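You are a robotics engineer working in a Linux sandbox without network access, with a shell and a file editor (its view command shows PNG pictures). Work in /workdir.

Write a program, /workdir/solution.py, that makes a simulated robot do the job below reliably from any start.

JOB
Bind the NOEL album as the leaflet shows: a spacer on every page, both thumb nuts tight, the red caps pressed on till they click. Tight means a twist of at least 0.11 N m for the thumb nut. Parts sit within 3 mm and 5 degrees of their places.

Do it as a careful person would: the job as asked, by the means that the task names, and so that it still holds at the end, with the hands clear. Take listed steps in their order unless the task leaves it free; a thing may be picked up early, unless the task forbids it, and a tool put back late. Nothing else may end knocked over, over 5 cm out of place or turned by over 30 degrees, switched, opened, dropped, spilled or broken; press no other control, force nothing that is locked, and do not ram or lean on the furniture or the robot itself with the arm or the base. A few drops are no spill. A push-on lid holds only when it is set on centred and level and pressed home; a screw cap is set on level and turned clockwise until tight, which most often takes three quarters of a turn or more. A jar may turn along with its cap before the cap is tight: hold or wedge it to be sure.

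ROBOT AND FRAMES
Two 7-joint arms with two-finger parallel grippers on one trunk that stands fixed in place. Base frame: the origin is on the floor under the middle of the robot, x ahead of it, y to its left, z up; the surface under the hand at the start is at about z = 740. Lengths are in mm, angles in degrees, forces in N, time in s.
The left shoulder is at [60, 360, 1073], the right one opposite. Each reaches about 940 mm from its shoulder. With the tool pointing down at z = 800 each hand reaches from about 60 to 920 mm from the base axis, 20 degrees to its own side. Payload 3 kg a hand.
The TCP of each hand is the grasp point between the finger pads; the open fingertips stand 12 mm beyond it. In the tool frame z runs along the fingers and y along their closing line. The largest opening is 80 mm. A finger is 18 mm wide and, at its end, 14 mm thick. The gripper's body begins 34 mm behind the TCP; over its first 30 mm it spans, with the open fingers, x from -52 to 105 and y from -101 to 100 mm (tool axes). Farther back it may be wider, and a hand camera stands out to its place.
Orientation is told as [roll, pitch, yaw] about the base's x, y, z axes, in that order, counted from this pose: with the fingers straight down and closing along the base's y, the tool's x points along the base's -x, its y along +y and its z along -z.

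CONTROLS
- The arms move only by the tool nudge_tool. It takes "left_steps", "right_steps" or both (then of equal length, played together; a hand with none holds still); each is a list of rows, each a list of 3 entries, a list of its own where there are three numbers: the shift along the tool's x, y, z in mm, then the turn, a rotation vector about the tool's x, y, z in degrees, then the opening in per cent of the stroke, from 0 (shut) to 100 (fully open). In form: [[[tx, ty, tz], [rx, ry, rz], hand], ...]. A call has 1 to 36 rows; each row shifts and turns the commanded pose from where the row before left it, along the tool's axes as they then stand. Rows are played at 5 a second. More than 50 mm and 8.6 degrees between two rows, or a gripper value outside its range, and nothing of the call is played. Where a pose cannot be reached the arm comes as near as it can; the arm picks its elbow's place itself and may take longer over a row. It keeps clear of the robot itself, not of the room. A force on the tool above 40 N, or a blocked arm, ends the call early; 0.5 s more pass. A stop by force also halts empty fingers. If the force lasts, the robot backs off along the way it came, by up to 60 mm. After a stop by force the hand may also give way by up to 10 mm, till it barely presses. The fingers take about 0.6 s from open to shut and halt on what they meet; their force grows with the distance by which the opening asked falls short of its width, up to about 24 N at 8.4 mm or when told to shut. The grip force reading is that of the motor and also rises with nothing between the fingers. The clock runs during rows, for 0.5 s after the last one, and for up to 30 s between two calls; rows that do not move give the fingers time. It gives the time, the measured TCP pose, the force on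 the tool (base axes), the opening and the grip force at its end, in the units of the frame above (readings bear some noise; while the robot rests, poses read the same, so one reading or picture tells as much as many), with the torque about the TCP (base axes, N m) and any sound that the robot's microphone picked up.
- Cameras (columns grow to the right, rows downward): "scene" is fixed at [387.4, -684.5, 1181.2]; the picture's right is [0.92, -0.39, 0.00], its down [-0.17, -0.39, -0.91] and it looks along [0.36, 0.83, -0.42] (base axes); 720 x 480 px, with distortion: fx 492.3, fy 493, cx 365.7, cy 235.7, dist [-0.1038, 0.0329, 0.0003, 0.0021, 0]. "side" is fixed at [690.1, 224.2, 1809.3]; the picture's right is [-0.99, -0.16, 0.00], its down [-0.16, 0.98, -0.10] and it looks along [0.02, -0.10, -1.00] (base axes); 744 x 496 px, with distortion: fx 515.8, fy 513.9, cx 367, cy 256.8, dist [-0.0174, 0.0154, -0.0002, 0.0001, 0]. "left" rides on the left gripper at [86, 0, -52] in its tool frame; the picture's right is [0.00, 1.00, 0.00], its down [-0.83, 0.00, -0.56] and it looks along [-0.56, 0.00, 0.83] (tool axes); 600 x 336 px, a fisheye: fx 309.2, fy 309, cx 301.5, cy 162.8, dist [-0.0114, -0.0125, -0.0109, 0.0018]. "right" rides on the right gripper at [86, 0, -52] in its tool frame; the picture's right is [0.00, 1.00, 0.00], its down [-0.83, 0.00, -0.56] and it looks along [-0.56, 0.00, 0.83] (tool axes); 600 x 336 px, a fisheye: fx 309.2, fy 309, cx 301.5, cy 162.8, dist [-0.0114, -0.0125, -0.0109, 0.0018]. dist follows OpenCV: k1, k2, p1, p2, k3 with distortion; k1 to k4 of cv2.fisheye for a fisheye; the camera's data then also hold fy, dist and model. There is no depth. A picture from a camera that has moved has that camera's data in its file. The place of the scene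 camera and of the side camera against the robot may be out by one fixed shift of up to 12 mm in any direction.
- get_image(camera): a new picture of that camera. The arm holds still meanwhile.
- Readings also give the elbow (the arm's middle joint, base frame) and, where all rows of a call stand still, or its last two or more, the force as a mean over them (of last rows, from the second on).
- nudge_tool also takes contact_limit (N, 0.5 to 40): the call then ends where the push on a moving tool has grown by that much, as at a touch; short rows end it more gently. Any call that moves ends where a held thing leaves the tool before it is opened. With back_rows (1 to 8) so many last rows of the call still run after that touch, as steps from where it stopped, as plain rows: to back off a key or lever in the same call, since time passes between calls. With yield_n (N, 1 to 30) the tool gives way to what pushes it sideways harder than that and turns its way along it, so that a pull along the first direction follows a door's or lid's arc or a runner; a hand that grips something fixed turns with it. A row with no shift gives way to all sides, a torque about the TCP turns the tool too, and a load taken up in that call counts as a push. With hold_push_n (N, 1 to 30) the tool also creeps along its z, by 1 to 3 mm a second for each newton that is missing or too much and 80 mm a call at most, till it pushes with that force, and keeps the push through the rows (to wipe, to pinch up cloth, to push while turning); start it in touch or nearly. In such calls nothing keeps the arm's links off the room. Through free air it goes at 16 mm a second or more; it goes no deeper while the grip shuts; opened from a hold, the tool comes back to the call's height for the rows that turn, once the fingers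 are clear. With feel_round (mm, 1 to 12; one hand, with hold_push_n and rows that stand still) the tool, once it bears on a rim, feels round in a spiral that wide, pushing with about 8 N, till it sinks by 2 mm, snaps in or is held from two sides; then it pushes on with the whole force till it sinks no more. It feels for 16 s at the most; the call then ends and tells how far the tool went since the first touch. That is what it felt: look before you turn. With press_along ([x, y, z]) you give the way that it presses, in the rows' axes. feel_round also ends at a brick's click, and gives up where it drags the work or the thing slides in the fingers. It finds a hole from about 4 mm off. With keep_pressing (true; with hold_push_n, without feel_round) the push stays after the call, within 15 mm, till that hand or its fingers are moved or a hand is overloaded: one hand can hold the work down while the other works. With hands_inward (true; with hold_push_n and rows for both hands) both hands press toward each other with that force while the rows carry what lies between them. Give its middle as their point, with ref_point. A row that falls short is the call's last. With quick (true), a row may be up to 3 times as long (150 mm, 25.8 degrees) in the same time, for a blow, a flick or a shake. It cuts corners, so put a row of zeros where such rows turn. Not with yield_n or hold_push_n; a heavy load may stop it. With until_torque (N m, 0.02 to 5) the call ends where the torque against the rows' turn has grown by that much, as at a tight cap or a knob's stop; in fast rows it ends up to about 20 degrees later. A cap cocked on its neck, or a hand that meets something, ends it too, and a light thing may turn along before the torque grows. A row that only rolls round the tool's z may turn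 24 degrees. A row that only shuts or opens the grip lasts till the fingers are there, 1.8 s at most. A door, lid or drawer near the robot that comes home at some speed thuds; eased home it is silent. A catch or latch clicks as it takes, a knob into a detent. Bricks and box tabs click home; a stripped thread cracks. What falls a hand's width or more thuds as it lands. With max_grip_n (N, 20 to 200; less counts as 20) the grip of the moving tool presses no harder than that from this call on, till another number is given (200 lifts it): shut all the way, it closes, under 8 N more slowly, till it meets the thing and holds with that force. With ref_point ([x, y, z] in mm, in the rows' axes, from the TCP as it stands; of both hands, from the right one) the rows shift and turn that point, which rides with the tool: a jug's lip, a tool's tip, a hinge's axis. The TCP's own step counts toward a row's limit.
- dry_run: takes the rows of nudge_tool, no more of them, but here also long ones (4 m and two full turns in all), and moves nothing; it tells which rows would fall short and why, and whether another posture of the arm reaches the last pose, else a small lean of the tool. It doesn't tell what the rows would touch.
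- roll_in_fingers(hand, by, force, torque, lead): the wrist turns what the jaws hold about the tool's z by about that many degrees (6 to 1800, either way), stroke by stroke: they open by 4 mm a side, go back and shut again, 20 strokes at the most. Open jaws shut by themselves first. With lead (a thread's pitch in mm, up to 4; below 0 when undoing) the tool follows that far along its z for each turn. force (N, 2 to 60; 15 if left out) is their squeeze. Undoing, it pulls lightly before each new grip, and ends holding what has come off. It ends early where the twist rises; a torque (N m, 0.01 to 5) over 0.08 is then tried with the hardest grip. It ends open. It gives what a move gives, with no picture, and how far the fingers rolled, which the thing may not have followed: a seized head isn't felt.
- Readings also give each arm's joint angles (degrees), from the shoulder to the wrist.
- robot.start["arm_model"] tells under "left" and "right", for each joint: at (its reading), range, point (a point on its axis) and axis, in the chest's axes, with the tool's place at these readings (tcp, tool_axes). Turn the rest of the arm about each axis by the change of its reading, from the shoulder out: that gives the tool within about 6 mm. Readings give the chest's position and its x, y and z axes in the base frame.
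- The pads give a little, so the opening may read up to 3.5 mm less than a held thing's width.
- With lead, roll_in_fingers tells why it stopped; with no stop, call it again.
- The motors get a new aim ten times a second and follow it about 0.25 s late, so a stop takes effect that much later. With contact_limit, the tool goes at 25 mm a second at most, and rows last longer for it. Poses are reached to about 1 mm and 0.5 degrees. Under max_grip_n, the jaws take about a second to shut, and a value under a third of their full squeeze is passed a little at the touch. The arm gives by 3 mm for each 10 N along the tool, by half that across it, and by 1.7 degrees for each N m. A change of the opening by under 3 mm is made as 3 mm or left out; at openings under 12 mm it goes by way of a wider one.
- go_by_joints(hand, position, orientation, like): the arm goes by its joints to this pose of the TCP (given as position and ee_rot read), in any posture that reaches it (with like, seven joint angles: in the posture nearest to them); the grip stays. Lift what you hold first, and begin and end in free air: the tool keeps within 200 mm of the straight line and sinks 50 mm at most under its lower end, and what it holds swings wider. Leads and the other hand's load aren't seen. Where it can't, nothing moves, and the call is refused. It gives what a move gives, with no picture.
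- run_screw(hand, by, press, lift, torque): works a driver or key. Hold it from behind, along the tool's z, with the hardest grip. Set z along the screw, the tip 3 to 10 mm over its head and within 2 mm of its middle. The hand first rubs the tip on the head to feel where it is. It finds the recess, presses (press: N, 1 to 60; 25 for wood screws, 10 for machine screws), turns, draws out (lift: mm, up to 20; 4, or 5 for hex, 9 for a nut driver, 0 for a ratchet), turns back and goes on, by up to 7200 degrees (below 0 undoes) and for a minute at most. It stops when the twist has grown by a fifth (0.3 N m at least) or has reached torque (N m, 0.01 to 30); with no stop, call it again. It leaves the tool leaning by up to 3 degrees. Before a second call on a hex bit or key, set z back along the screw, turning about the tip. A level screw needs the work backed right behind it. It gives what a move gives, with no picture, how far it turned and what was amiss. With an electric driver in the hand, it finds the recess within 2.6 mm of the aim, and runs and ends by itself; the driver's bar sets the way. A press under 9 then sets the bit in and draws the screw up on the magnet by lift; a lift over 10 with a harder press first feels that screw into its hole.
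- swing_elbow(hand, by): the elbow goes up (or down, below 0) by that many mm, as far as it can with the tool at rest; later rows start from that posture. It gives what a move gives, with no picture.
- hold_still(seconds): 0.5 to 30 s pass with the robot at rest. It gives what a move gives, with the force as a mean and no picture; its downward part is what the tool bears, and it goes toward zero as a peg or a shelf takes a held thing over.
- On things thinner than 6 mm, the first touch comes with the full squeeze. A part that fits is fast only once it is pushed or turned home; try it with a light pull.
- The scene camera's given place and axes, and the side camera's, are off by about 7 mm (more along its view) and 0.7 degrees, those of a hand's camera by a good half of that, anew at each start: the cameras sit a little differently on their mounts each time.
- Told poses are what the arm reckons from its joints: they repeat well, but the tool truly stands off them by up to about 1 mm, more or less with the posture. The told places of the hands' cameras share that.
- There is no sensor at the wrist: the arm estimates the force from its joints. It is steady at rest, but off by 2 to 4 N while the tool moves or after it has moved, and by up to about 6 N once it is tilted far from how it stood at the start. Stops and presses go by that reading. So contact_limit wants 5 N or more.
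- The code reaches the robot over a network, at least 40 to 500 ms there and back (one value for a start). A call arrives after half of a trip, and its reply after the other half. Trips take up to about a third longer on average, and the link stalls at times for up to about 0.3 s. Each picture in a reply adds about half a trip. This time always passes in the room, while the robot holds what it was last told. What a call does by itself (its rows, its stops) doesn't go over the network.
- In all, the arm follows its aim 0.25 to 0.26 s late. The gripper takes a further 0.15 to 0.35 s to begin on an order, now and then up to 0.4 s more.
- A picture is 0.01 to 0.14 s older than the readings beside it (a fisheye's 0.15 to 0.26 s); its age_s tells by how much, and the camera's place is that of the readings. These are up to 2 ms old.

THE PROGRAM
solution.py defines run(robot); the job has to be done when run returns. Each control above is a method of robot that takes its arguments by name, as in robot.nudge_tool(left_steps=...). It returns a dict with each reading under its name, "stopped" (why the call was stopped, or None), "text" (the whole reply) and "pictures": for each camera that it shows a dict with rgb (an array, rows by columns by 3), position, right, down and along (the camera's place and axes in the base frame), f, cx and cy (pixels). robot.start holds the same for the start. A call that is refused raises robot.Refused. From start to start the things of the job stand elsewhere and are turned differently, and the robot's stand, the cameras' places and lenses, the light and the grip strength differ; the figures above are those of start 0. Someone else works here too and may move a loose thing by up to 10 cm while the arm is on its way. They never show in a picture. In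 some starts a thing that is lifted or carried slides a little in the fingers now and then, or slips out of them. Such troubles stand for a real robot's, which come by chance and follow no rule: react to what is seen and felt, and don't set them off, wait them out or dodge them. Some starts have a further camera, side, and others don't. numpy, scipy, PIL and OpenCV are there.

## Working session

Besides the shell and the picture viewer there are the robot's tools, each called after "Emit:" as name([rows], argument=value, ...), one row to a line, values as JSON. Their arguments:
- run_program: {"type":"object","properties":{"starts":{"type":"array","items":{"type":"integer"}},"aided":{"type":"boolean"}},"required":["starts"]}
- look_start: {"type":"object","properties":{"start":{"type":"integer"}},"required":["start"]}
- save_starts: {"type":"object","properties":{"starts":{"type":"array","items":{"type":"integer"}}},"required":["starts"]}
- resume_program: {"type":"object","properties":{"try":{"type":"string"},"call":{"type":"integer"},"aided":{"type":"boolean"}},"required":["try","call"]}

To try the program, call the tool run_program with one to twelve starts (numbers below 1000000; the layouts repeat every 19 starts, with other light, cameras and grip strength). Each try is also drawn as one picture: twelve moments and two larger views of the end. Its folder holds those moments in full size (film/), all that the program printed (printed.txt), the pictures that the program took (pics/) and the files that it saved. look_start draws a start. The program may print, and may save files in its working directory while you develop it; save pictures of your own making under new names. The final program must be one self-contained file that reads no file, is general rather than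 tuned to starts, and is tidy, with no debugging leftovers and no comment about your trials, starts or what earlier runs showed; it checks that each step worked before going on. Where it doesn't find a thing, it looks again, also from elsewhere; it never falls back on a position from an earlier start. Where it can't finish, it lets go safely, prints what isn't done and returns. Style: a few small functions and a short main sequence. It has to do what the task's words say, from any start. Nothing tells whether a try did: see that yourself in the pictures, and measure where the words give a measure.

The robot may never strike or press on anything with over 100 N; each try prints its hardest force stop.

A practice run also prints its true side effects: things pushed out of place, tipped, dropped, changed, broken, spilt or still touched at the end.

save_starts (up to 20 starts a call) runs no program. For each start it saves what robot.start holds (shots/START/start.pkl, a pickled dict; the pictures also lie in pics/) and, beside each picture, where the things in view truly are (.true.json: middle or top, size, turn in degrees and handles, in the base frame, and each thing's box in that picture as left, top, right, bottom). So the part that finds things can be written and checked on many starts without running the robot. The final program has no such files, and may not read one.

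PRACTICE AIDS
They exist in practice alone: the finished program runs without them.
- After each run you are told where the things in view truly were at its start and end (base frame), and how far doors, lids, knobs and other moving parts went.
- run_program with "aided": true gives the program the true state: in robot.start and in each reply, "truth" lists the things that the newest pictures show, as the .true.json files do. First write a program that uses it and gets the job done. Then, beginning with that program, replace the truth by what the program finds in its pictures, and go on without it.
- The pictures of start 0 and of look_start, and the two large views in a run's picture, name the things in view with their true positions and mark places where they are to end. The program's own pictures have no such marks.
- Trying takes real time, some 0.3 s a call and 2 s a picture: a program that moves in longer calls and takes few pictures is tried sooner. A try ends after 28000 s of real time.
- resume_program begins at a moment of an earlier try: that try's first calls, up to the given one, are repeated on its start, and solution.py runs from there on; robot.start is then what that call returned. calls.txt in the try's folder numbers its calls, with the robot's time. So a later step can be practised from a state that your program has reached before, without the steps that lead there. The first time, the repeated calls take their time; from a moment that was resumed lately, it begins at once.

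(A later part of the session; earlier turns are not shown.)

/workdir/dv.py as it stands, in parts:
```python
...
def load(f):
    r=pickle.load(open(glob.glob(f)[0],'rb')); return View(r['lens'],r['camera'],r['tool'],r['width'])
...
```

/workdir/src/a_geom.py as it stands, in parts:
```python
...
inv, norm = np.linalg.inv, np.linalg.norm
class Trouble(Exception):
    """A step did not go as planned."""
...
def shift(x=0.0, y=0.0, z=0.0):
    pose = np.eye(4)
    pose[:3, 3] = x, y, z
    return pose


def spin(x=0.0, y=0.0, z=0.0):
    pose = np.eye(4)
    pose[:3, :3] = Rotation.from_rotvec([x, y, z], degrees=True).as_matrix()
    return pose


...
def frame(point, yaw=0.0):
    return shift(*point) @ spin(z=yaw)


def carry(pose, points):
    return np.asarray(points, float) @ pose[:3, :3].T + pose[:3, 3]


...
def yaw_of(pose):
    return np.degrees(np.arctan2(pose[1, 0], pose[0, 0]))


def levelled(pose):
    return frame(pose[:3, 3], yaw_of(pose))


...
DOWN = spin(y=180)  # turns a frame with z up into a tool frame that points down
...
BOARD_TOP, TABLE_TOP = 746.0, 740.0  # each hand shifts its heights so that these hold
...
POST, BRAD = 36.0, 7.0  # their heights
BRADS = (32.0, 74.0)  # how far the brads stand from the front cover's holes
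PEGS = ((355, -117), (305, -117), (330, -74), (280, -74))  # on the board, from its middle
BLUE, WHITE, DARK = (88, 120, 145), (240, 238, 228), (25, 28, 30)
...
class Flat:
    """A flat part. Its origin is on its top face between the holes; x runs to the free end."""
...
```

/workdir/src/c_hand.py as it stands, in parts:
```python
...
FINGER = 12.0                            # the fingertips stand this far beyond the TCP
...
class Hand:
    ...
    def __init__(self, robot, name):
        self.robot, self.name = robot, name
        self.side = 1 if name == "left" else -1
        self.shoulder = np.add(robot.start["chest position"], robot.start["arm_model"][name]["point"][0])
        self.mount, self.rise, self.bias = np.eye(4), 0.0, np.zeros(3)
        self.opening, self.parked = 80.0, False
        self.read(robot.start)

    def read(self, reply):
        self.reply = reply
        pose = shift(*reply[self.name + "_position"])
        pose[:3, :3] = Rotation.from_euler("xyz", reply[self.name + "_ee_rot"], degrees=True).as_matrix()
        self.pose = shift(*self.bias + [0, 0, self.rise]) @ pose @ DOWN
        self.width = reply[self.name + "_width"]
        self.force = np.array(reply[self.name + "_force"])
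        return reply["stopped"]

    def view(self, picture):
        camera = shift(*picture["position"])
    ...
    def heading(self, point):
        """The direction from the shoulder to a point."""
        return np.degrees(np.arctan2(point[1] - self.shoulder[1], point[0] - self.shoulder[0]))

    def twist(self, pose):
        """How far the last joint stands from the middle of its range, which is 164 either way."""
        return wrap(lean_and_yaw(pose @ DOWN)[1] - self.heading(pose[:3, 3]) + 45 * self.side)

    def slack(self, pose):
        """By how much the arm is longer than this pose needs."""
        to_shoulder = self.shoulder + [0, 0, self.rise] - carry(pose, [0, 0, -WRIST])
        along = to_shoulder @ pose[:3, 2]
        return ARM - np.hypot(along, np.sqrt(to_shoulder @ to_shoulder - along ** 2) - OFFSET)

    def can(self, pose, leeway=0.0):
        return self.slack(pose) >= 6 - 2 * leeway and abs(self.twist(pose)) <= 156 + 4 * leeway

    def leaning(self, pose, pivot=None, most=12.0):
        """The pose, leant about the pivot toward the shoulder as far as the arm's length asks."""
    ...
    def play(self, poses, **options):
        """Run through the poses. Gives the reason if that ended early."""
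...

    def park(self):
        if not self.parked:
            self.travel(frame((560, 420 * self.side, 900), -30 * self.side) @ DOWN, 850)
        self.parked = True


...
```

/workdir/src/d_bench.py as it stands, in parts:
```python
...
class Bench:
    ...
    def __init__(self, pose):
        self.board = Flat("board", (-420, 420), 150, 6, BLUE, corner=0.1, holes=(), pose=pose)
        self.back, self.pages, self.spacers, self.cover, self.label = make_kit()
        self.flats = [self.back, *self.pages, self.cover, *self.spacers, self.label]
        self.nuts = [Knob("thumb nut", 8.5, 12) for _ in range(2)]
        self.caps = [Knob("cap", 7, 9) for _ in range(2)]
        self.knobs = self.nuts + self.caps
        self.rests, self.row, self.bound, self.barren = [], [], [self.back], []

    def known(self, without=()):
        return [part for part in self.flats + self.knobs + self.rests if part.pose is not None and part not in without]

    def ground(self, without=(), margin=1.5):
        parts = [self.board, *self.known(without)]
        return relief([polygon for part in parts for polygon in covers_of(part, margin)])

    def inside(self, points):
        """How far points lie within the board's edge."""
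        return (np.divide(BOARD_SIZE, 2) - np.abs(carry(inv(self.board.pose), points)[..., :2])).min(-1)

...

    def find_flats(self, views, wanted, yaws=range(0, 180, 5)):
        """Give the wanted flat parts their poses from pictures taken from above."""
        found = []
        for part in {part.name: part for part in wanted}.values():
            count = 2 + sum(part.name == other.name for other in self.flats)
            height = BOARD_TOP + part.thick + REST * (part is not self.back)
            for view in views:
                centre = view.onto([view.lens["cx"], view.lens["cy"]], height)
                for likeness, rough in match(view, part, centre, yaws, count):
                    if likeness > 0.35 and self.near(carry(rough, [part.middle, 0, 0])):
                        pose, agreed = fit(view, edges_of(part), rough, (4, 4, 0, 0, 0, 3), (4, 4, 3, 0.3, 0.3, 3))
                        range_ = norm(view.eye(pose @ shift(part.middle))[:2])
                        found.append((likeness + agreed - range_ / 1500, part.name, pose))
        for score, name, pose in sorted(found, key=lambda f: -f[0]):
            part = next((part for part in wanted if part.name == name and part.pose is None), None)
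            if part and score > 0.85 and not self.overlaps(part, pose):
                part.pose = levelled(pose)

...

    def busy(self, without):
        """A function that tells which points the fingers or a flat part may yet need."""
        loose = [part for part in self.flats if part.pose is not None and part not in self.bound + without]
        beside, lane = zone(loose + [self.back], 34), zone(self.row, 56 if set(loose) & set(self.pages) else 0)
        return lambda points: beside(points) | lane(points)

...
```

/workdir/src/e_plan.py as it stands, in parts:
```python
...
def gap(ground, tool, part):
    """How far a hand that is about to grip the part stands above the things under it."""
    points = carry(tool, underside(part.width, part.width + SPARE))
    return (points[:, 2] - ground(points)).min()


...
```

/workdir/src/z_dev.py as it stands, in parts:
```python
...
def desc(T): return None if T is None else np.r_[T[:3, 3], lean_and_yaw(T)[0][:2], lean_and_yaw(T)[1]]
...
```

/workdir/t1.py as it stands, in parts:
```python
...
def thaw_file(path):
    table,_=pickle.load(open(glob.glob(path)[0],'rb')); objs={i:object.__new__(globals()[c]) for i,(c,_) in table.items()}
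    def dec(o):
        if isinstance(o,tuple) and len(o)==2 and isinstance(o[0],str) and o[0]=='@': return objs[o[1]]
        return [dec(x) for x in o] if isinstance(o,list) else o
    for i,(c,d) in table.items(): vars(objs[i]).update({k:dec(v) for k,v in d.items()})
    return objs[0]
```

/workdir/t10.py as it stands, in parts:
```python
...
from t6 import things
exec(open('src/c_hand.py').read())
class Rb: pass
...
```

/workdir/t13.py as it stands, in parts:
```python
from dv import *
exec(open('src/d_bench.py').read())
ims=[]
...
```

```bash
cd /workdir && cat src/x2.py src/z_dev.py build.sh states.py t1.py dv.py; cat lib.py | head -60
```

```text
def where(job,seat,tag):
    h=job.hand; r=h.reply
    log(' ',tag,six_of(inv(frame(seat[:3,3]))@h.pose@job.held)[:3],'F',h.force,'M',r[h.name+'_moment'],'w',h.width,'tilt %.1f twist %.0f'%(tilt_of(h.pose@DOWN),h.twist(h.pose)))
def say(r): log('   TEXT',' | '.join(l for l in r['text'].splitlines() if not l.startswith(('left_','right_','chest','time'))))
def bear(h,d): return d*carry(spin(z=h.heading(h.pose[:3,3])),[-0.5,0,-1])
def best_run(h,seat,held):
    yaws=np.arange(0,720,7.5); tools=[seat@spin(z=-y)@inv(held) for y in yaws]; best=(0,0); n=0
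    for i,t in enumerate(tools):
        n=n+1 if h.can(t,1) and abs(h.twist(t))<150 else 0
        best=max(best,(n,i))
    n,i=best; return seat@spin(z=-yaws[i-n+1] if n else 0), min(270,(n-1)*7.5)
def leant(h,seat):
    t=seat@shift(z=15)@DOWN; return h.leaning(t,seat[:3,3],1.5)@inv(t)@seat
def hover(job,knob,spot,tip,turn):
    h,cover=job.binder,job.bench.cover
    base=leant(h,cover.pose@frame(spot)); job.fetch(knob,[base@spin(z=y) for y in range(0,360,15)])
    if turn: seat,angle=best_run(h,base,job.held)
    else: seat,angle=max((cover.pose@frame(spot,y) for y in range(0,360,5)),key=lambda s:min(h.slack(s@inv(job.held)),9)-abs(h.twist(s@inv(job.held))+25)/100),0
    seat=inv(cover.pose)@seat; over=shift(z=tip-spot[2])@seat
    away=-(cover.pose@seat@inv(job.held))[:3,0]*[1,1,0]
    job.go(job.aim(shift(*22*away)@cover.pose@over@shift(z=12),cover.pose@seat))
    job.sight(cover,None)
    goal=job.aim(cover.pose@over@shift(z=2.5),cover.pose@seat)
    h.move(goal,pace=12,rest=2); h.settle(job.held[:3,3],(goal@job.held)[:3,3])
    seat=cover.pose@seat; where(job,seat,'over')
    h.feel(shift(z=-8)@h.pose,5,pace=1.5); where(job,seat,'down')
    return seat,angle
def see_knob(job,knob,seat,z):
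    h,cover=job.hand,job.bench.cover; v=h.look(); local=inv(cover.pose)@seat
    p,a=trace(v,cover,cover.pose,4); job.bench.move_album(p@inv(cover.pose)); seat=cover.pose@local
    p,a=fit(v,edges_of(knob),seat@shift(z=z),(0,0,2,0,0,0),(.3,.3,3,.1,.1,.1)); z=(inv(seat)@p)[2,3]; log('   height',round(z,2))
    return seat,z
def screw(job,nut,spot):
    seat,angle=hover(job,nut,spot,POST-32+2,True); h=job.hand; say(h.reply); log('angle',angle); z=3.7; total=0; stops=0
    plans=[(best_run(h,seat,inv(g)),g) for g in [shift(z=3)@spin(y=p)@shift(z=FINGER)@DOWN for p in (0,-4,-8)]]
    (start,sweep),g=max(plans,key=lambda p:p[0][1]); log('sweep',sweep,tilt_of(g@DOWN)); start=inv(seat)@start
    for k in range(24):
        p0=h.pose; c=seat[:3,3]; b=bear(h,1.2)
        h.play([shift(*b)@p0]*3); where(job,seat,'load'); p0=h.pose; y0=h.twist(p0)
        st=h.play([shift(z=-0.8*a/360)@about(c,spin(*seat[:3,2]*-a))@p0 for a in np.arange(7.5,angle+1,7.5)[:36]],until_torque=0.22)
        d=y0-h.twist(h.pose); total+=d; where(job,seat,f'turned {d:.0f} total {total:.0f}')
        if st:
            say(h.reply); stops+=1
            if z<1.5:
              for i in range(0):
                if h.twist(h.pose)<-150: break
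                h.play([about(c,spin(z=-8))@h.pose]*4); where(job,seat,'  more')
              stops+=5
        h.play([shift(*-b)@h.pose]); h.grip(27)
        z=max(0,z-0.8*d/360)
        h.move(seat@start@shift(z=z)@g,rest=2)
        seat,z=see_knob(job,nut,seat,z)
        goal=seat@start@shift(z=max(z,0))@g; h.move(goal,rest=1); h.settle([0,0,0],goal[:3,3]); job.held=inv(g); angle=sweep
        if stops>5 or total>2600: break
        h.grip(0)
    r=job.robot.roll_in_fingers(hand=h.name,by=90,force=15,torque=0.15,lead=0.8); h.read(r); h.opening=h.width; say(r); where(job,seat,'rolled')
    job.release(30); seat,z=see_knob(job,nut,seat,0); nut.pose=seat; job.bench.bound.append(nut)
def press(job,cap,spot):
    seat,_=hover(job,cap,spot,BRAD,False); h=job.hand; job.check_load(h.look()); p0=h.pose; done=np.zeros(3)
    for k in range(10):
        d=bear(h,1.2)+0.5*(p0[:3,3]-h.pose[:3,3])*[1,1,0]; done+=d
        h.play([shift(*d)@h.pose]*3); where(job,seat,f'push {done}')
        if 'click' in h.reply['text'] or h.force[2]>27: break
    say(h.reply); h.look()
    h.play([shift(*-bear(h,0.3*h.force[2]))@h.pose]*3); where(job,seat,'eased')
    job.release(30); seat,z=see_knob(job,cap,seat,1); cap.pose=seat; job.bench.bound.append(cap)
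Job.screw,Job.press=screw,press
traced('screw',True); traced('press',True)
def experiment(robot):
    job=thaw(robot); b=job.bench; h=job.hand; c=b.cover; nut=b.nuts[0]; seat=nut.pose; g=shift(z=3)@shift(z=FINGER)@DOWN
    start,sweep=best_run(h,seat,inv(g)); start=inv(seat)@start; job.held=inv(g)
    h.opening=27; h.move(shift(z=25)@seat@start@g,rest=2)
    for t in (0.12,0.15,0.15,0.2,0.2,0.25):
        p0=h.pose; y0=h.twist(p0); h.play([about(p0[:3,3],spin(z=-a))@p0 for a in np.arange(7.5,271,7.5)],until_torque=t); log('air',t,round(y0-h.twist(h.pose))); h.move(p0,rest=2)
    for t in (0.15,0.2,0.25,0.3,0.35,0.45):
        goal=seat@start@g; h.move(goal,pace=10,rest=2); seat,z=see_knob(job,nut,seat,0); goal=seat@start@g; h.settle([0,0,0],goal[:3,3]); h.grip(0)
        bb=bear(h,1.2); h.play([shift(*bb)@h.pose]*3); where(job,seat,'load'); p0=h.pose; y0=h.twist(p0)
        h.play([about(seat[:3,3],spin(z=-a))@p0 for a in np.arange(5,91,5)],until_torque=t); where(job,seat,f'{t} turned {y0-h.twist(h.pose):.0f} grasp {h.reply["left_grasp_force"]}')
        h.play([shift(*-bb)@h.pose]); h.grip(27)
    h.lift(30); nut.pose=seat
    job.screw(b.nuts[1],(0,PITCH,0))
    job.label()
    for cap,x in zip(b.caps,BRADS): job.press(cap,(x,0,b.label.thick))


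# ---- development harness
import pickle, time, traceback, sys
np.set_printoptions(precision=2, suppress=True, linewidth=200)
DEV = dict(n=0, calls=0, t0=time.time(), job=None)
def desc(T): return None if T is None else np.r_[T[:3, 3], lean_and_yaw(T)[0][:2], lean_and_yaw(T)[1]]
def log(*a): print(f"[{DEV['calls']}]", *a)
class Proxy:
    def __init__(s, robot): s._r = robot; s.start = robot.start; s.Refused = robot.Refused
    def __getattr__(s, name):
        f = getattr(s._r, name)
        def call(**k):
            r = f(**k); DEV['calls'] += 1; DEV['time'] = r.get('time', DEV.get('time'))
            if r.get('stopped'): log('  stop', str(r['stopped'])[:110])
            for line in r['text'].splitlines():
                if any(w in line.lower() for w in ('sound', 'click', 'thud', 'crack', 'heard')): log('  SOUND', line[:150])
            return r
        return call
_look = Hand.look
def look(h):
    v = _look(h); DEV['n'] += 1; who = sys._getframe(1).f_code.co_name
    job = DEV['job']
    if who != 'calibrate':
        pickle.dump(dict(lens=v.lens, camera=v.camera, tool=v.tool, width=h.width, held=job and job.held, load=job and job.load and job.load.name,
                         poses=job and job.bench and [(p.name, p.pose) for p in job.bench.flats + job.bench.knobs + [job.bench.board]]), open(f"{DEV['n']:03d}_{who}.pkl", 'wb'))
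    return v
Hand.look = look
_fit = fit
def fit(view, model, pose, reach, doubt):
    r = _fit(view, model, pose, reach, doubt); who = sys._getframe(1).f_code.co_name
    if who not in ('find_flats', 'measure_knob', '<listcomp>', '<genexpr>') and not DEV.get('quiet'): log(f"  #{DEV['n']} {who}", six_of(inv(pose) @ r[0]), round(r[1], 2))
    return r
_trace = trace
def trace(view, part, pose, *a):
    r = _trace(view, part, pose, *a); log(f"  #{DEV['n']} trace", six_of(inv(pose) @ r[0])[[0, 1, 2, 5]], round(float(r[1]), 2)); return r
def freeze(job):
    def enc(o):
        if isinstance(o, (Job, Bench, Hand, Flat, Knob)):
            if id(o) not in ids:
                ids[id(o)] = len(ids); table[ids[id(o)]] = (type(o).__name__, {k: enc(v) for k, v in vars(o).items() if k not in ('robot', 'reply')})
            return ('@', ids[id(o)])
        if isinstance(o, list): return [enc(x) for x in o]
        return o
    ids, table = {}, {}
    enc(job); pickle.dump((table, DEV['n']), open(f"state_{DEV['calls']}.pkl", 'wb'))
def thaw(robot):
    import base64, zlib
    states = pickle.loads(zlib.decompress(base64.b64decode(STATES)))
    miss = lambda st: min(norm(carry(d['pose'], CAMERA) - (robot.start['pictures'][d['name']]['position'] if d['name'] in robot.start['pictures'] else 9999)) if 'left_position' not in robot.start else norm(d['pose'][:3, 3] - robot.start[d['name'] + '_position']) + abs(st[2] - robot.start['time']) for c, d in st[1][0].values() if c == 'Hand')
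    path, (table, DEV['n']), _ = min(states, key=miss); DEV['calls'] = int(path.split('_')[-1][:-4]); log('thaw', path, list(robot.start)[:5])
    objs = {i: object.__new__(globals()[c]) for i, (c, _) in table.items()}
    def dec(o):
        if isinstance(o, tuple) and len(o) == 2 and isinstance(o[0], str) and o[0] == '@': return objs[o[1]]
        if isinstance(o, list): return [dec(x) for x in o]
        return o
    for i, (c, d) in table.items():
        vars(objs[i]).update({k: dec(v) for k, v in d.items()})
        if c in ('Job', 'Hand'): objs[i].robot = robot
        if c == 'Hand': vars(objs[i]).setdefault('bias', np.zeros(3))
    DEV['job'] = objs[0]
    return objs[0]
_mk = measure_knob
def measure_knob(view, knob, bench):
    r = _mk(view, knob, bench); log(f"  #{DEV['n']} knob", desc(r), 'was', knob.pose[:3, 3]); return r
def traced(name, state=False):
    f = getattr(Job, name)
    def g(job, *a, **k):
        DEV['job'] = job
        if state: freeze(job)
        log(name, *[x.name for x in a if hasattr(x, 'name')], *([job.hand.name] if job.hand else []), f"t={DEV.get('time')} real={time.time() - DEV['t0']:.0f}" if state else '')
        return f(job, *a, **k)
    setattr(Job, name, g)
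for _n in ('survey', 'stack', 'screw', 'press', 'label', 'finish'):
    if hasattr(Job, _n): traced(_n, True)
for _n in ('pick', 'put', 'thread', 'recover'):
    if hasattr(Job, _n): traced(_n)
_run = run
def run(robot):
    try:
        (globals().get('experiment') or _run)(Proxy(robot))
    except Exception:
        print(traceback.format_exc()[-700:])
    if DEV['job']: freeze(DEV['job'])
    log('END', DEV.get('time'), round(time.time() - DEV['t0']))
#!/bin/bash
# build.sh [dev|final] [extra files]
cd /workdir; m=$1; shift
if [ "$m" = final ]; then cat src/[a-h]_*.py > solution.py; else cat src/[a-h]_*.py src/z_dev.py "$@" > solution.py; fi
python3 -c "exec(compile(open('solution.py').read(),'solution.py','exec'))" && wc -l solution.py
# states.py run_dir:call ...  -> src/y_states.py
exec(open('/workdir/t1.py').read())
import zlib,base64
out=[]
for a in sys.argv[1:]:
    run,call=a.split(':'); path=f'runs/{run}/state_{call}.pkl'; st=pickle.load(open(path,'rb'))
    t=[float(l.split()[1]) for l in open(f'runs/{run}/calls.txt') if l.split()[0]==call][0]
    for c,d in st[0].values():
        if c=='Flat' and d['name']=='front cover' and d.get('pattern') is None:
            R=[pickle.load(open(f,'rb')) for f in sorted(glob.glob(f'runs/{run}/[0-9]*.pkl'))]
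            i=[k for k,r in enumerate(R) if r['load']=='front cover']
            if i:
                r=R[i[0]-1]; v=vw(r); P,_=fit(v,edges_of(cover),dict(r['poses'])['front cover'],(6,6,0,0,0,3),(5,5,2,.5,.5,3)); d['pattern']=tints(v,cover,P)
    out.append((path,st,t))
open('src/y_states.py','w').write('STATES=%r\n'%base64.b64encode(zlib.compress(pickle.dumps(out))))
exec(open('lib.py').read())
def rec(run,n): return pickle.load(open(glob.glob(f'runs/{run}/{n:03d}_*.pkl')[0],'rb'))
def vw(r): return View(r['lens'],r['camera'],r['tool'],r['width'])
nut=Knob('thumb nut',8.5,12); cap=Knob('cap',7,9); back,pages,spacers,cover,label=make_kit()
def thaw_file(path):
    table,_=pickle.load(open(glob.glob(path)[0],'rb')); objs={i:object.__new__(globals()[c]) for i,(c,_) in table.items()}
    def dec(o):
        if isinstance(o,tuple) and len(o)==2 and isinstance(o[0],str) and o[0]=='@': return objs[o[1]]
        return [dec(x) for x in o] if isinstance(o,list) else o
    for i,(c,d) in table.items(): vars(objs[i]).update({k:dec(v) for k,v in d.items()})
    return objs[0]
import pickle,time,sys,glob
exec(open('/workdir/src/a_geom.py').read()); exec(open('/workdir/src/b_vision.py').read())
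np.set_printoptions(precision=2,suppress=True,linewidth=170)
def load(f):
    r=pickle.load(open(glob.glob(f)[0],'rb')); return View(r['lens'],r['camera'],r['tool'],r['width'])
def bright(v): return (np.clip(v.rgb/np.percentile(v.rgb,98),0,1)**0.7*255).astype(np.uint8)
def draw(v,pairs=(),s=2):
    im=cv2.resize(bright(v),None,fx=s,fy=s,interpolation=cv2.INTER_CUBIC)
    for model,pose in pairs:
        for u in v.project(carry(pose,model(v.eye(pose))[:,:3])): cv2.circle(im,tuple(((u+0.5)*s-0.5).round().astype(int)),1,(255,0,255),-1)
    return im
def desc(T): return np.r_[T[:3,3],lean_and_yaw(T)[0][:2],lean_and_yaw(T)[1]]
def sheet(ims,cols,out='/workdir/v/a.png',names=None):
    ims=[np.ascontiguousarray(i) for i in ims]
    for i,n in zip(ims,names or []): cv2.putText(i,n,(5,14),0,0.5,(255,255,0),1)
    h=max(i.shape[0] for i in ims); w=max(i.shape[1] for i in ims)
    ims=[cv2.copyMakeBorder(i,0,h-i.shape[0],0,w-i.shape[1],0) for i in ims]
    while len(ims)%cols: ims.append(ims[0]*0)
    cv2.imwrite(out,np.vstack([np.hstack(ims[i:i+cols]) for i in range(0,len(ims),cols)])[...,::-1])
if __name__=='__main__':
    run,cols,s=sys.argv[1],int(sys.argv[2]),float(sys.argv[3])
    fs=[glob.glob(f'/workdir/runs/{run}*/{int(n):03d}_*.pkl')[0] for n in sys.argv[4:]]
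    sheet([draw(load(f),(),s) for f in fs],cols,names=[f.split('/')[-1][:-4] for f in fs])
import pickle,time,glob,sys
for f in sorted(glob.glob('/workdir/src/[a-h]_*.py')): exec(open(f).read())
_src=open('/workdir/dv.py').read()
exec(_src[_src.index('np.set_print'):_src.index("if __name__")])
class Rb: start=pickle.load(open('/workdir/shots/0/start.pkl','rb'))
def nominal(y0):
    job=Job(Rb); b=job.bench=Bench(frame((750,y0,746),-90)); job.binder=job.hand=job.hands[0]
    b.back.pose=frame((810,y0+104,748),-90)
    for p,(x,v) in zip(b.pages+[b.cover],[(840,285),(840,-275),(750,270),(750,-260),(655,250)]): p.pose=frame((x,y0+v,756),-90)@shift(-p.middle)
    for p,v in zip(b.spacers,(90,30,-30,-90)): p.pose=frame((680,y0+v,757),-90)
    b.label.pose=frame((655,y0-205,755),-90); b.note_rests(); return job,b
```

```bash
cd /workdir && ls runs/013_start1 | grep -v pkl; ls runs/013_start1/film runs/013_start1/pics | head -60; tail -5 runs/013_start1/calls.txt; ls runs/013_start1/*.pkl | tr '\n' ' '; nproc; free -g
```

```text
calls.txt
film
film.png
pics
printed.txt
solution.py
runs/013_start1/film:
00_324s.png
01_364s.png
02_406s.png
03_453s.png
04_502s.png
05_557s.png
06_626s.png
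07_699s.png
08_777s.png
09_872s.png
10_972s.png
11_1064s.png

runs/013_start1/pics:
380_left.json
380_left.png
403_left.json
403_left.png
412_left.json
412_left.png
421_left.json
421_left.png
429_left.json
429_left.png
438_left.json
438_left.png
446_left.json
446_left.png
456_right.json
456_right.png
460_right.json
460_right.png
463_right.json
463_right.png
469_left.json
469_left.png
473_left.json
473_left.png
476_left.json
476_left.png
486_left.json
486_left.png
495_left.json
495_left.png
509_left.json
509_left.png
518_left.json
518_left.png
532_left.json
532_left.png
541_left.json
541_left.png
555_left.json
555_left.png
568_left.json
568_left.png
574_left.json
574_left.png
576_left.json
535 1056.5 s nudge_tool
536 1058.9 s nudge_tool
537 1059.0 s get_image
538 1062.3 s nudge_tool
539 1064.2 s nudge_tool
runs/013_start1/081_see_knob.pkl runs/013_start1/082_see_knob.pkl runs/013_start1/083_see_knob.pkl runs/013_start1/084_see_knob.pkl runs/013_start1/085_see_knob.pkl runs/013_start1/086_see_knob.pkl runs/013_start1/087_inspect.pkl runs/013_start1/088_pick.pkl runs/013_start1/089_put.pkl runs/013_start1/090_inspect.pkl runs/013_start1/091_pick.pkl runs/013_start1/092_sight.pkl runs/013_start1/093_see_knob.pkl runs/013_start1/094_see_knob.pkl runs/013_start1/095_see_knob.pkl runs/013_start1/096_see_knob.pkl runs/013_start1/097_see_knob.pkl runs/013_start1/098_see_knob.pkl runs/013_start1/099_see_knob.pkl runs/013_start1/100_see_knob.pkl runs/013_start1/101_see_knob.pkl runs/013_start1/102_inspect.pkl runs/013_start1/103_pick.pkl runs/013_start1/104_sight.pkl runs/013_start1/105_thread.pkl runs/013_start1/106_thread.pkl runs/013_start1/107_inspect.pkl runs/013_start1/state_399.pkl runs/013_start1/state_515.pkl runs/013_start1/state_534.pkl runs/013_start1/state_539.pkl 2
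               total        used        free      shared  buff/cache   available
Mem:               3           0           3           0           0           3
Swap:              0           0           0
```

```bash
cd /workdir && python3 dv.py 013 3 0.9 99 100 101 102 106 107
```

```text
(no output)
```

View /workdir/v/a.png

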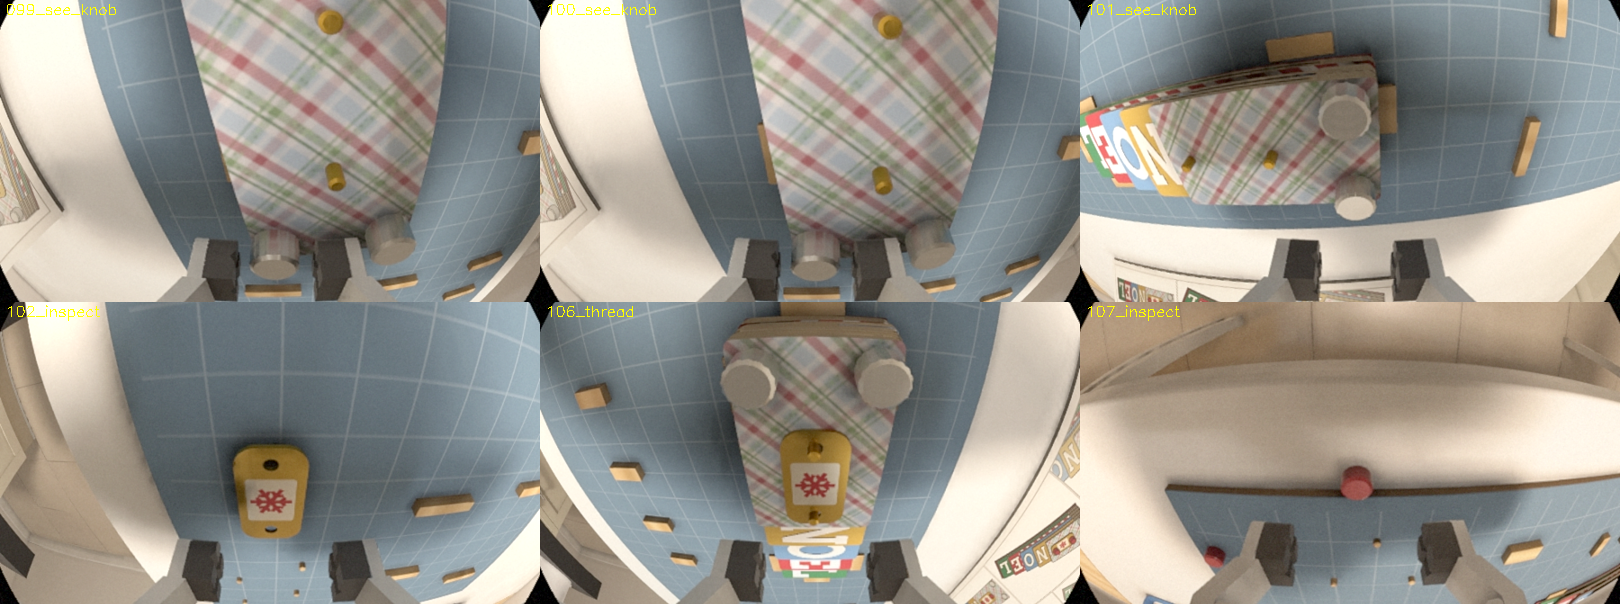

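```bash
cd /workdir && for s in 0 9 11; do echo "== $s"; grep -v "^  \|^$" runs/009_start$s/printed.txt | tail -7 | cut -c1-200; tail -5 runs/009_start$s/calls.txt; done; python3 - <<'E'
exec(open('t1.py').read())
for p in ['runs/013_start1/state_534.pkl','runs/012_start1/state_331.pkl']:
    j=thaw_file(p); b=j.bench
    print([ (q.name,desc(q.pose)) for q in (b.board,b.back,b.cover,b.label)], j.level)
for s in (0,9,11):
    j=thaw_file(sorted(glob.glob(f'runs/009_start{s}/state_*.pkl'),key=lambda f:int(f.split('_')[-1][:-4]))[-1]); print(s,j.hand.name,desc(j.hand.pose@DOWN),j.hand.width,j.load.name,desc(j.load.pose),desc(j.hand.pose@j.held))
E
for s in 1 3 5 12 14; do grep " thread \[" runs/009_start$s/printed.txt | cut -c1-90 | awk '{$1="";$2="";print}' | tail -3; echo; done
```

```text
== 0
[39]   #17 measure_held_flat [ 0.3   0.82  0.01  0.36 -0.31 -0.37] 0.7
[39] thread page L back cover left 
[40]   stop stopped in row 4 (left hand): the held thing left the tool; the commanded pose is now the measured one
[40]   SOUND heard: thud
^^^^^^^^^^^^^^^^^^^^^^^^^^^^^^^^^^^
<run_path>.Trouble: stopped in row 4 (left hand): the held thing left the tool; the commanded pose is now the measured one
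[40] END 86.1 83
36 80.1 s nudge_tool
37 82.0 s nudge_tool
38 83.7 s nudge_tool
39 84.0 s get_image
40 86.1 s nudge_tool
== 9
[69] pick page E right 
[74]   #27 measure_held_flat [ 0.59  0.95  0.2   0.28  0.05 -0.28] 0.78
[74] put right 
[75]   stop stopped in row 4 (right hand): the held thing left the tool; the commanded pose is now the measured one
 1103, in relay
<run_path>.Trouble: stopped in row 4 (right hand): the held thing left the tool; the commanded pose is now the measured one
[75] END 128.7 144
71 123.4 s nudge_tool
72 125.2 s nudge_tool
73 126.8 s nudge_tool
74 126.9 s get_image
75 128.7 s nudge_tool
== 11
[165] pick page N right 
[170]   #50 measure_held_flat [-1.27 -0.06 -0.71  0.38 -0.37  0.01] 0.73
[170] put right 
[171]   stop stopped in row 8 (right hand): the held thing left the tool; the commanded pose is now the measured one
 1103, in relay
<run_path>.Trouble: stopped in row 8 (right hand): the held thing left the tool; the commanded pose is now the measured one
[171] END 316.7 387
167 309.9 s nudge_tool
168 311.9 s nudge_tool
169 313.6 s nudge_tool
170 314.0 s get_image
171 316.7 s nudge_tool
[('board', array([750.  ,  35.95, 746.  ,   0.  ,   0.  , -89.99])), ('back cover', array([806.02, 140.78, 746.91,   0.  ,   0.  , -90.71])), ('front cover', array([806.02, 140.78, 777.91,   0.  ,   0.  , -90.71])), ('label', array([805.36,  87.79, 779.91,   0.  ,   0.  , -90.71]))] 31.0
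[('board', array([750.  ,  35.95, 746.  ,   0.  ,   0.  , -89.99])), ('back cover', array([810.54, 138.05, 746.91,   0.  ,   0.  , -90.81])), ('front cover', array([810.54, 138.05, 777.91,   0.  ,   0.  , -90.81])), ('label', array([ 654.86, -168.13,  754.31,    0.  ,    0.  ,   90.15]))] 31.0
0 left [834.9 423.5 806.5  -0.4  -0.2 -90.1] 0.0 page L [840.44 522.99 755.82  -0.32  -0.02 -90.07] [836.24 469.28 798.98  -0.63  -0.37 -90.54]
9 right [ 783.4  -126.    784.27    0.1    -0.1    90.1 ] 0.0 page E [ 840.61 -154.77  756.93    0.42   -0.06  -89.88] [783.84 -66.79 778.18   0.17  -0.33 -89.96]
11 right [696.6   -1.3  782.27   0.6    0.4   89.8 ] 49.0 page N [ 750.86 -172.65  757.36    0.6    -0.09  -90.08] [697.26  53.81 774.62   0.13  -0.27 -90.27]
  thread [ 0.32 -0.57 -1.58 0.13 -0.05 -0.05] 0.62
  thread [ 0.12 0.06 -1.23 -0.09 0.29 -0.13] 0.69
  thread [ 0.42 1.63 -0.91 0. -0.02 0.09] 0.84

  thread [-0.3 0.4 -1.02 -0.02 0.22 -0.16] 0.79
  thread [ 0.07 -0.33 -1.35 0. -0.18 0.06] 0.57
  thread [-0.52 -1.13 -1.52 -0.02 0.02 0.29] 0.68

  thread [-0.57 0.76 -0.19 -0.07 -0.01 0.02] 0.6
  thread [ 1.66 0.03 -0.7 0.05 0.52 -0.19] 0.66
  thread [ 0.25 -0.45 -1.06 0.02 -0.03 -0.21] 0.41

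  thread [ 0.06 -0.11 -1.45 0.2 -0.17 -0.13] 0.57
  thread [-0.14 -0.02 -1.22 0.03 0.11 0.1 ] 0.71
  thread [ 0.19 -2.42 -0.78 -0.05 -0.05 -0.34] 0.8

  thread [-0.29 0.15 -0.89 -0.04 0.24 -0.44] 0.78
  thread [-0.18 -0.53 -1.63 0.11 -0.09 -0.08] 0.59
  thread [ 0.01 -1. -0.8 0.09 0.12 0.07] 0.69
```

```bash
cd /workdir && cp -r src src_bak_013 && python3 - <<'E'
import re
def sub(path, old, new, count=1):
    s=open(path).read(); assert old in s, (path, old[:50]); open(path,'w').write(s.replace(old,new,count))

# ---- geometry
sub('src/a_geom.py','''BRADS = (32.0, 74.0)  # how far the brads stand from the front cover's holes
''','''STUD, LEAD = 6.0, 0.8   # how far the posts stand out of the front cover; the lead of their thread
BRADS = (32.0, 74.0)  # how far the brads stand from the front cover's holes
''')

# ---- hand
sub('src/c_hand.py','self.opening, self.parked = 80.0, False','self.opening, self.parked, self.clicks = 80.0, False, 0')
sub('src/c_hand.py','''        return reply["stopped"]

    def view''','''        self.clicks += "click" in reply["text"]
        return reply["stopped"]

    def view''')
sub('src/c_hand.py','''    def park(self):''','''    def holds(self, part):
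        return -4 < self.width - part.width < 2

    def bearing(self, depth):
        """The shift with which the tool bears straight down; under load the arm also gives outward."""
        return shift(*depth * carry(spin(z=self.heading(self.pose[:3, 3])), [-0.5, 0, -1]))

    def push(self, force):
        """Press straight down until something clicks or the force is reached, and ease off again."""
        start, clicks = self.pose, self.clicks
        for _ in range(14):
            drift = (self.pose - start)[:3, 3] * [1, 1, 0]
            if self.play([shift(*-drift / 2) @ self.bearing(1.2) @ self.pose] * 3):
                raise Trouble(self.reply["stopped"])
            if self.clicks > clicks or self.force[2] > force:
                break
        self.play([self.bearing(-0.3 * max(self.force[2], 0)) @ self.pose] * 3)

    def screw(self, axis, angle, torque):
        """Turn clockwise down a thread under a light load. Gives the angle at which the twist rose, if it did.

        From there it goes on a little with all the twist that the fingers can hold."""
        def turn(angle, **options):
            self.play([self.bearing(1.2) @ self.pose] * 3)
            return self.play([axis @ shift(z=-LEAD * a / 360) @ spin(z=-a) @ inv(axis) @ self.pose
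                              for a in np.arange(7.5, angle + 1, 7.5)], **options)

        before, stall = self.twist(self.pose), None
        if turn(angle, until_torque=torque):
            stall = before - self.twist(self.pose)
            turn(min(30, angle - stall))
        self.play([self.bearing(-1.2) @ self.pose])
        return stall

    def park(self):''')

# ---- bench
sub('src/d_bench.py','self.rests, self.row, self.bound, self.barren = [], [], [self.back], []',
 'self.bound, self.rests, self.row = [self.back], [], []\n        self.bumps, self.barren = [], []  # where the fingers met something; where a close look found nothing')
sub('src/d_bench.py','''        parts = [self.board, *self.known(without)]''','''        parts = [self.board, *self.bumps, *self.known(without)]''')
sub('src/d_bench.py','''    def find_flats(self''','''    def note_bump(self, tool, opening):
        """Something stands under one of the fingertips."""
        for side in (-1, 1):
            self.bumps.append(Flat("bump", (-6, 6), 5, 1, DARK, pose=tool @ shift(0, side * (opening / 2 + 7), FINGER)))

    def resting(self, part, pose):
        """The pose that a flat part takes when it falls straight down from a pose."""
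        middle = levelled(pose @ shift(part.middle))
        local = np.array(list(itertools.product(np.arange(*part.ends, 2.0) - part.middle, np.arange(1 - part.half, part.half, 2.0))))
        heights = self.ground([part], 0)(carry(middle, np.c_[local, 0 * local[:, 0]]))
        z, along, across = optimize.linprog([1, 0, 0], -np.c_[np.ones(len(local)), local], -heights, bounds=[(0, None)] + [(-0.5, 0.5)] * 2).x
        tilt = spin(*np.degrees(np.arctan([across, -along])))
        return frame((*middle[:2, 3], z), yaw_of(pose)) @ tilt @ shift(-part.middle, 0, part.thick)

    def find_flats(self''')
sub('src/d_bench.py','''    def busy(self''','''    def move_board(self, pose):
        """Note that the board has slid, and the loose things on it too."""
        motion = frame((*pose[:2, 3], BOARD_TOP), yaw_of(pose)) @ inv(self.board.pose)
        for part in [part for part in self.known(self.bound) if self.inside(part.centre) > 0] + [self.board]:
            part.pose = motion @ part.pose

    def busy(self''')

# ---- plans
open('src/e_plan.py','a').write('''

def easiest_seat(hand, ground, knob, seats, grip):
    """Of seats that differ only in their turn, the one that leaves the hand most room."""
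    def ease(seat):
        tool = seat @ grip
        return min(hand.slack(tool), 9) - abs(hand.twist(tool)) / 100 - 50 * (abs(hand.twist(tool)) > 150) + 5 * min(gap(ground, tool, knob), 0)
    return max(seats, key=ease)


def screwing_axis(hand, seat):
    """The seat of a nut, leant as little toward a distant shoulder as the nut's play allows."""
    tool = seat @ shift(z=15) @ DOWN
    return hand.leaning(tool, seat[:3, 3], 1.5) @ inv(tool) @ seat


def longest_stroke(hand, axis, grip):
    """The longest clockwise stroke that a hand can make with a grip on a nut: its angle and the nut's pose at its start."""
    def fine(yaw):
        tool = axis @ spin(z=-yaw) @ grip
        return hand.can(tool, 1) and abs(hand.twist(tool)) < 150

    yaws = max((list(yaws) for good, yaws in itertools.groupby(np.arange(0, 720, 7.5), fine) if good), key=len, default=[0])
    return min(270, yaws[-1] - yaws[0]), axis @ spin(z=-yaws[0])
''')
E
```

```text
(no output)
```

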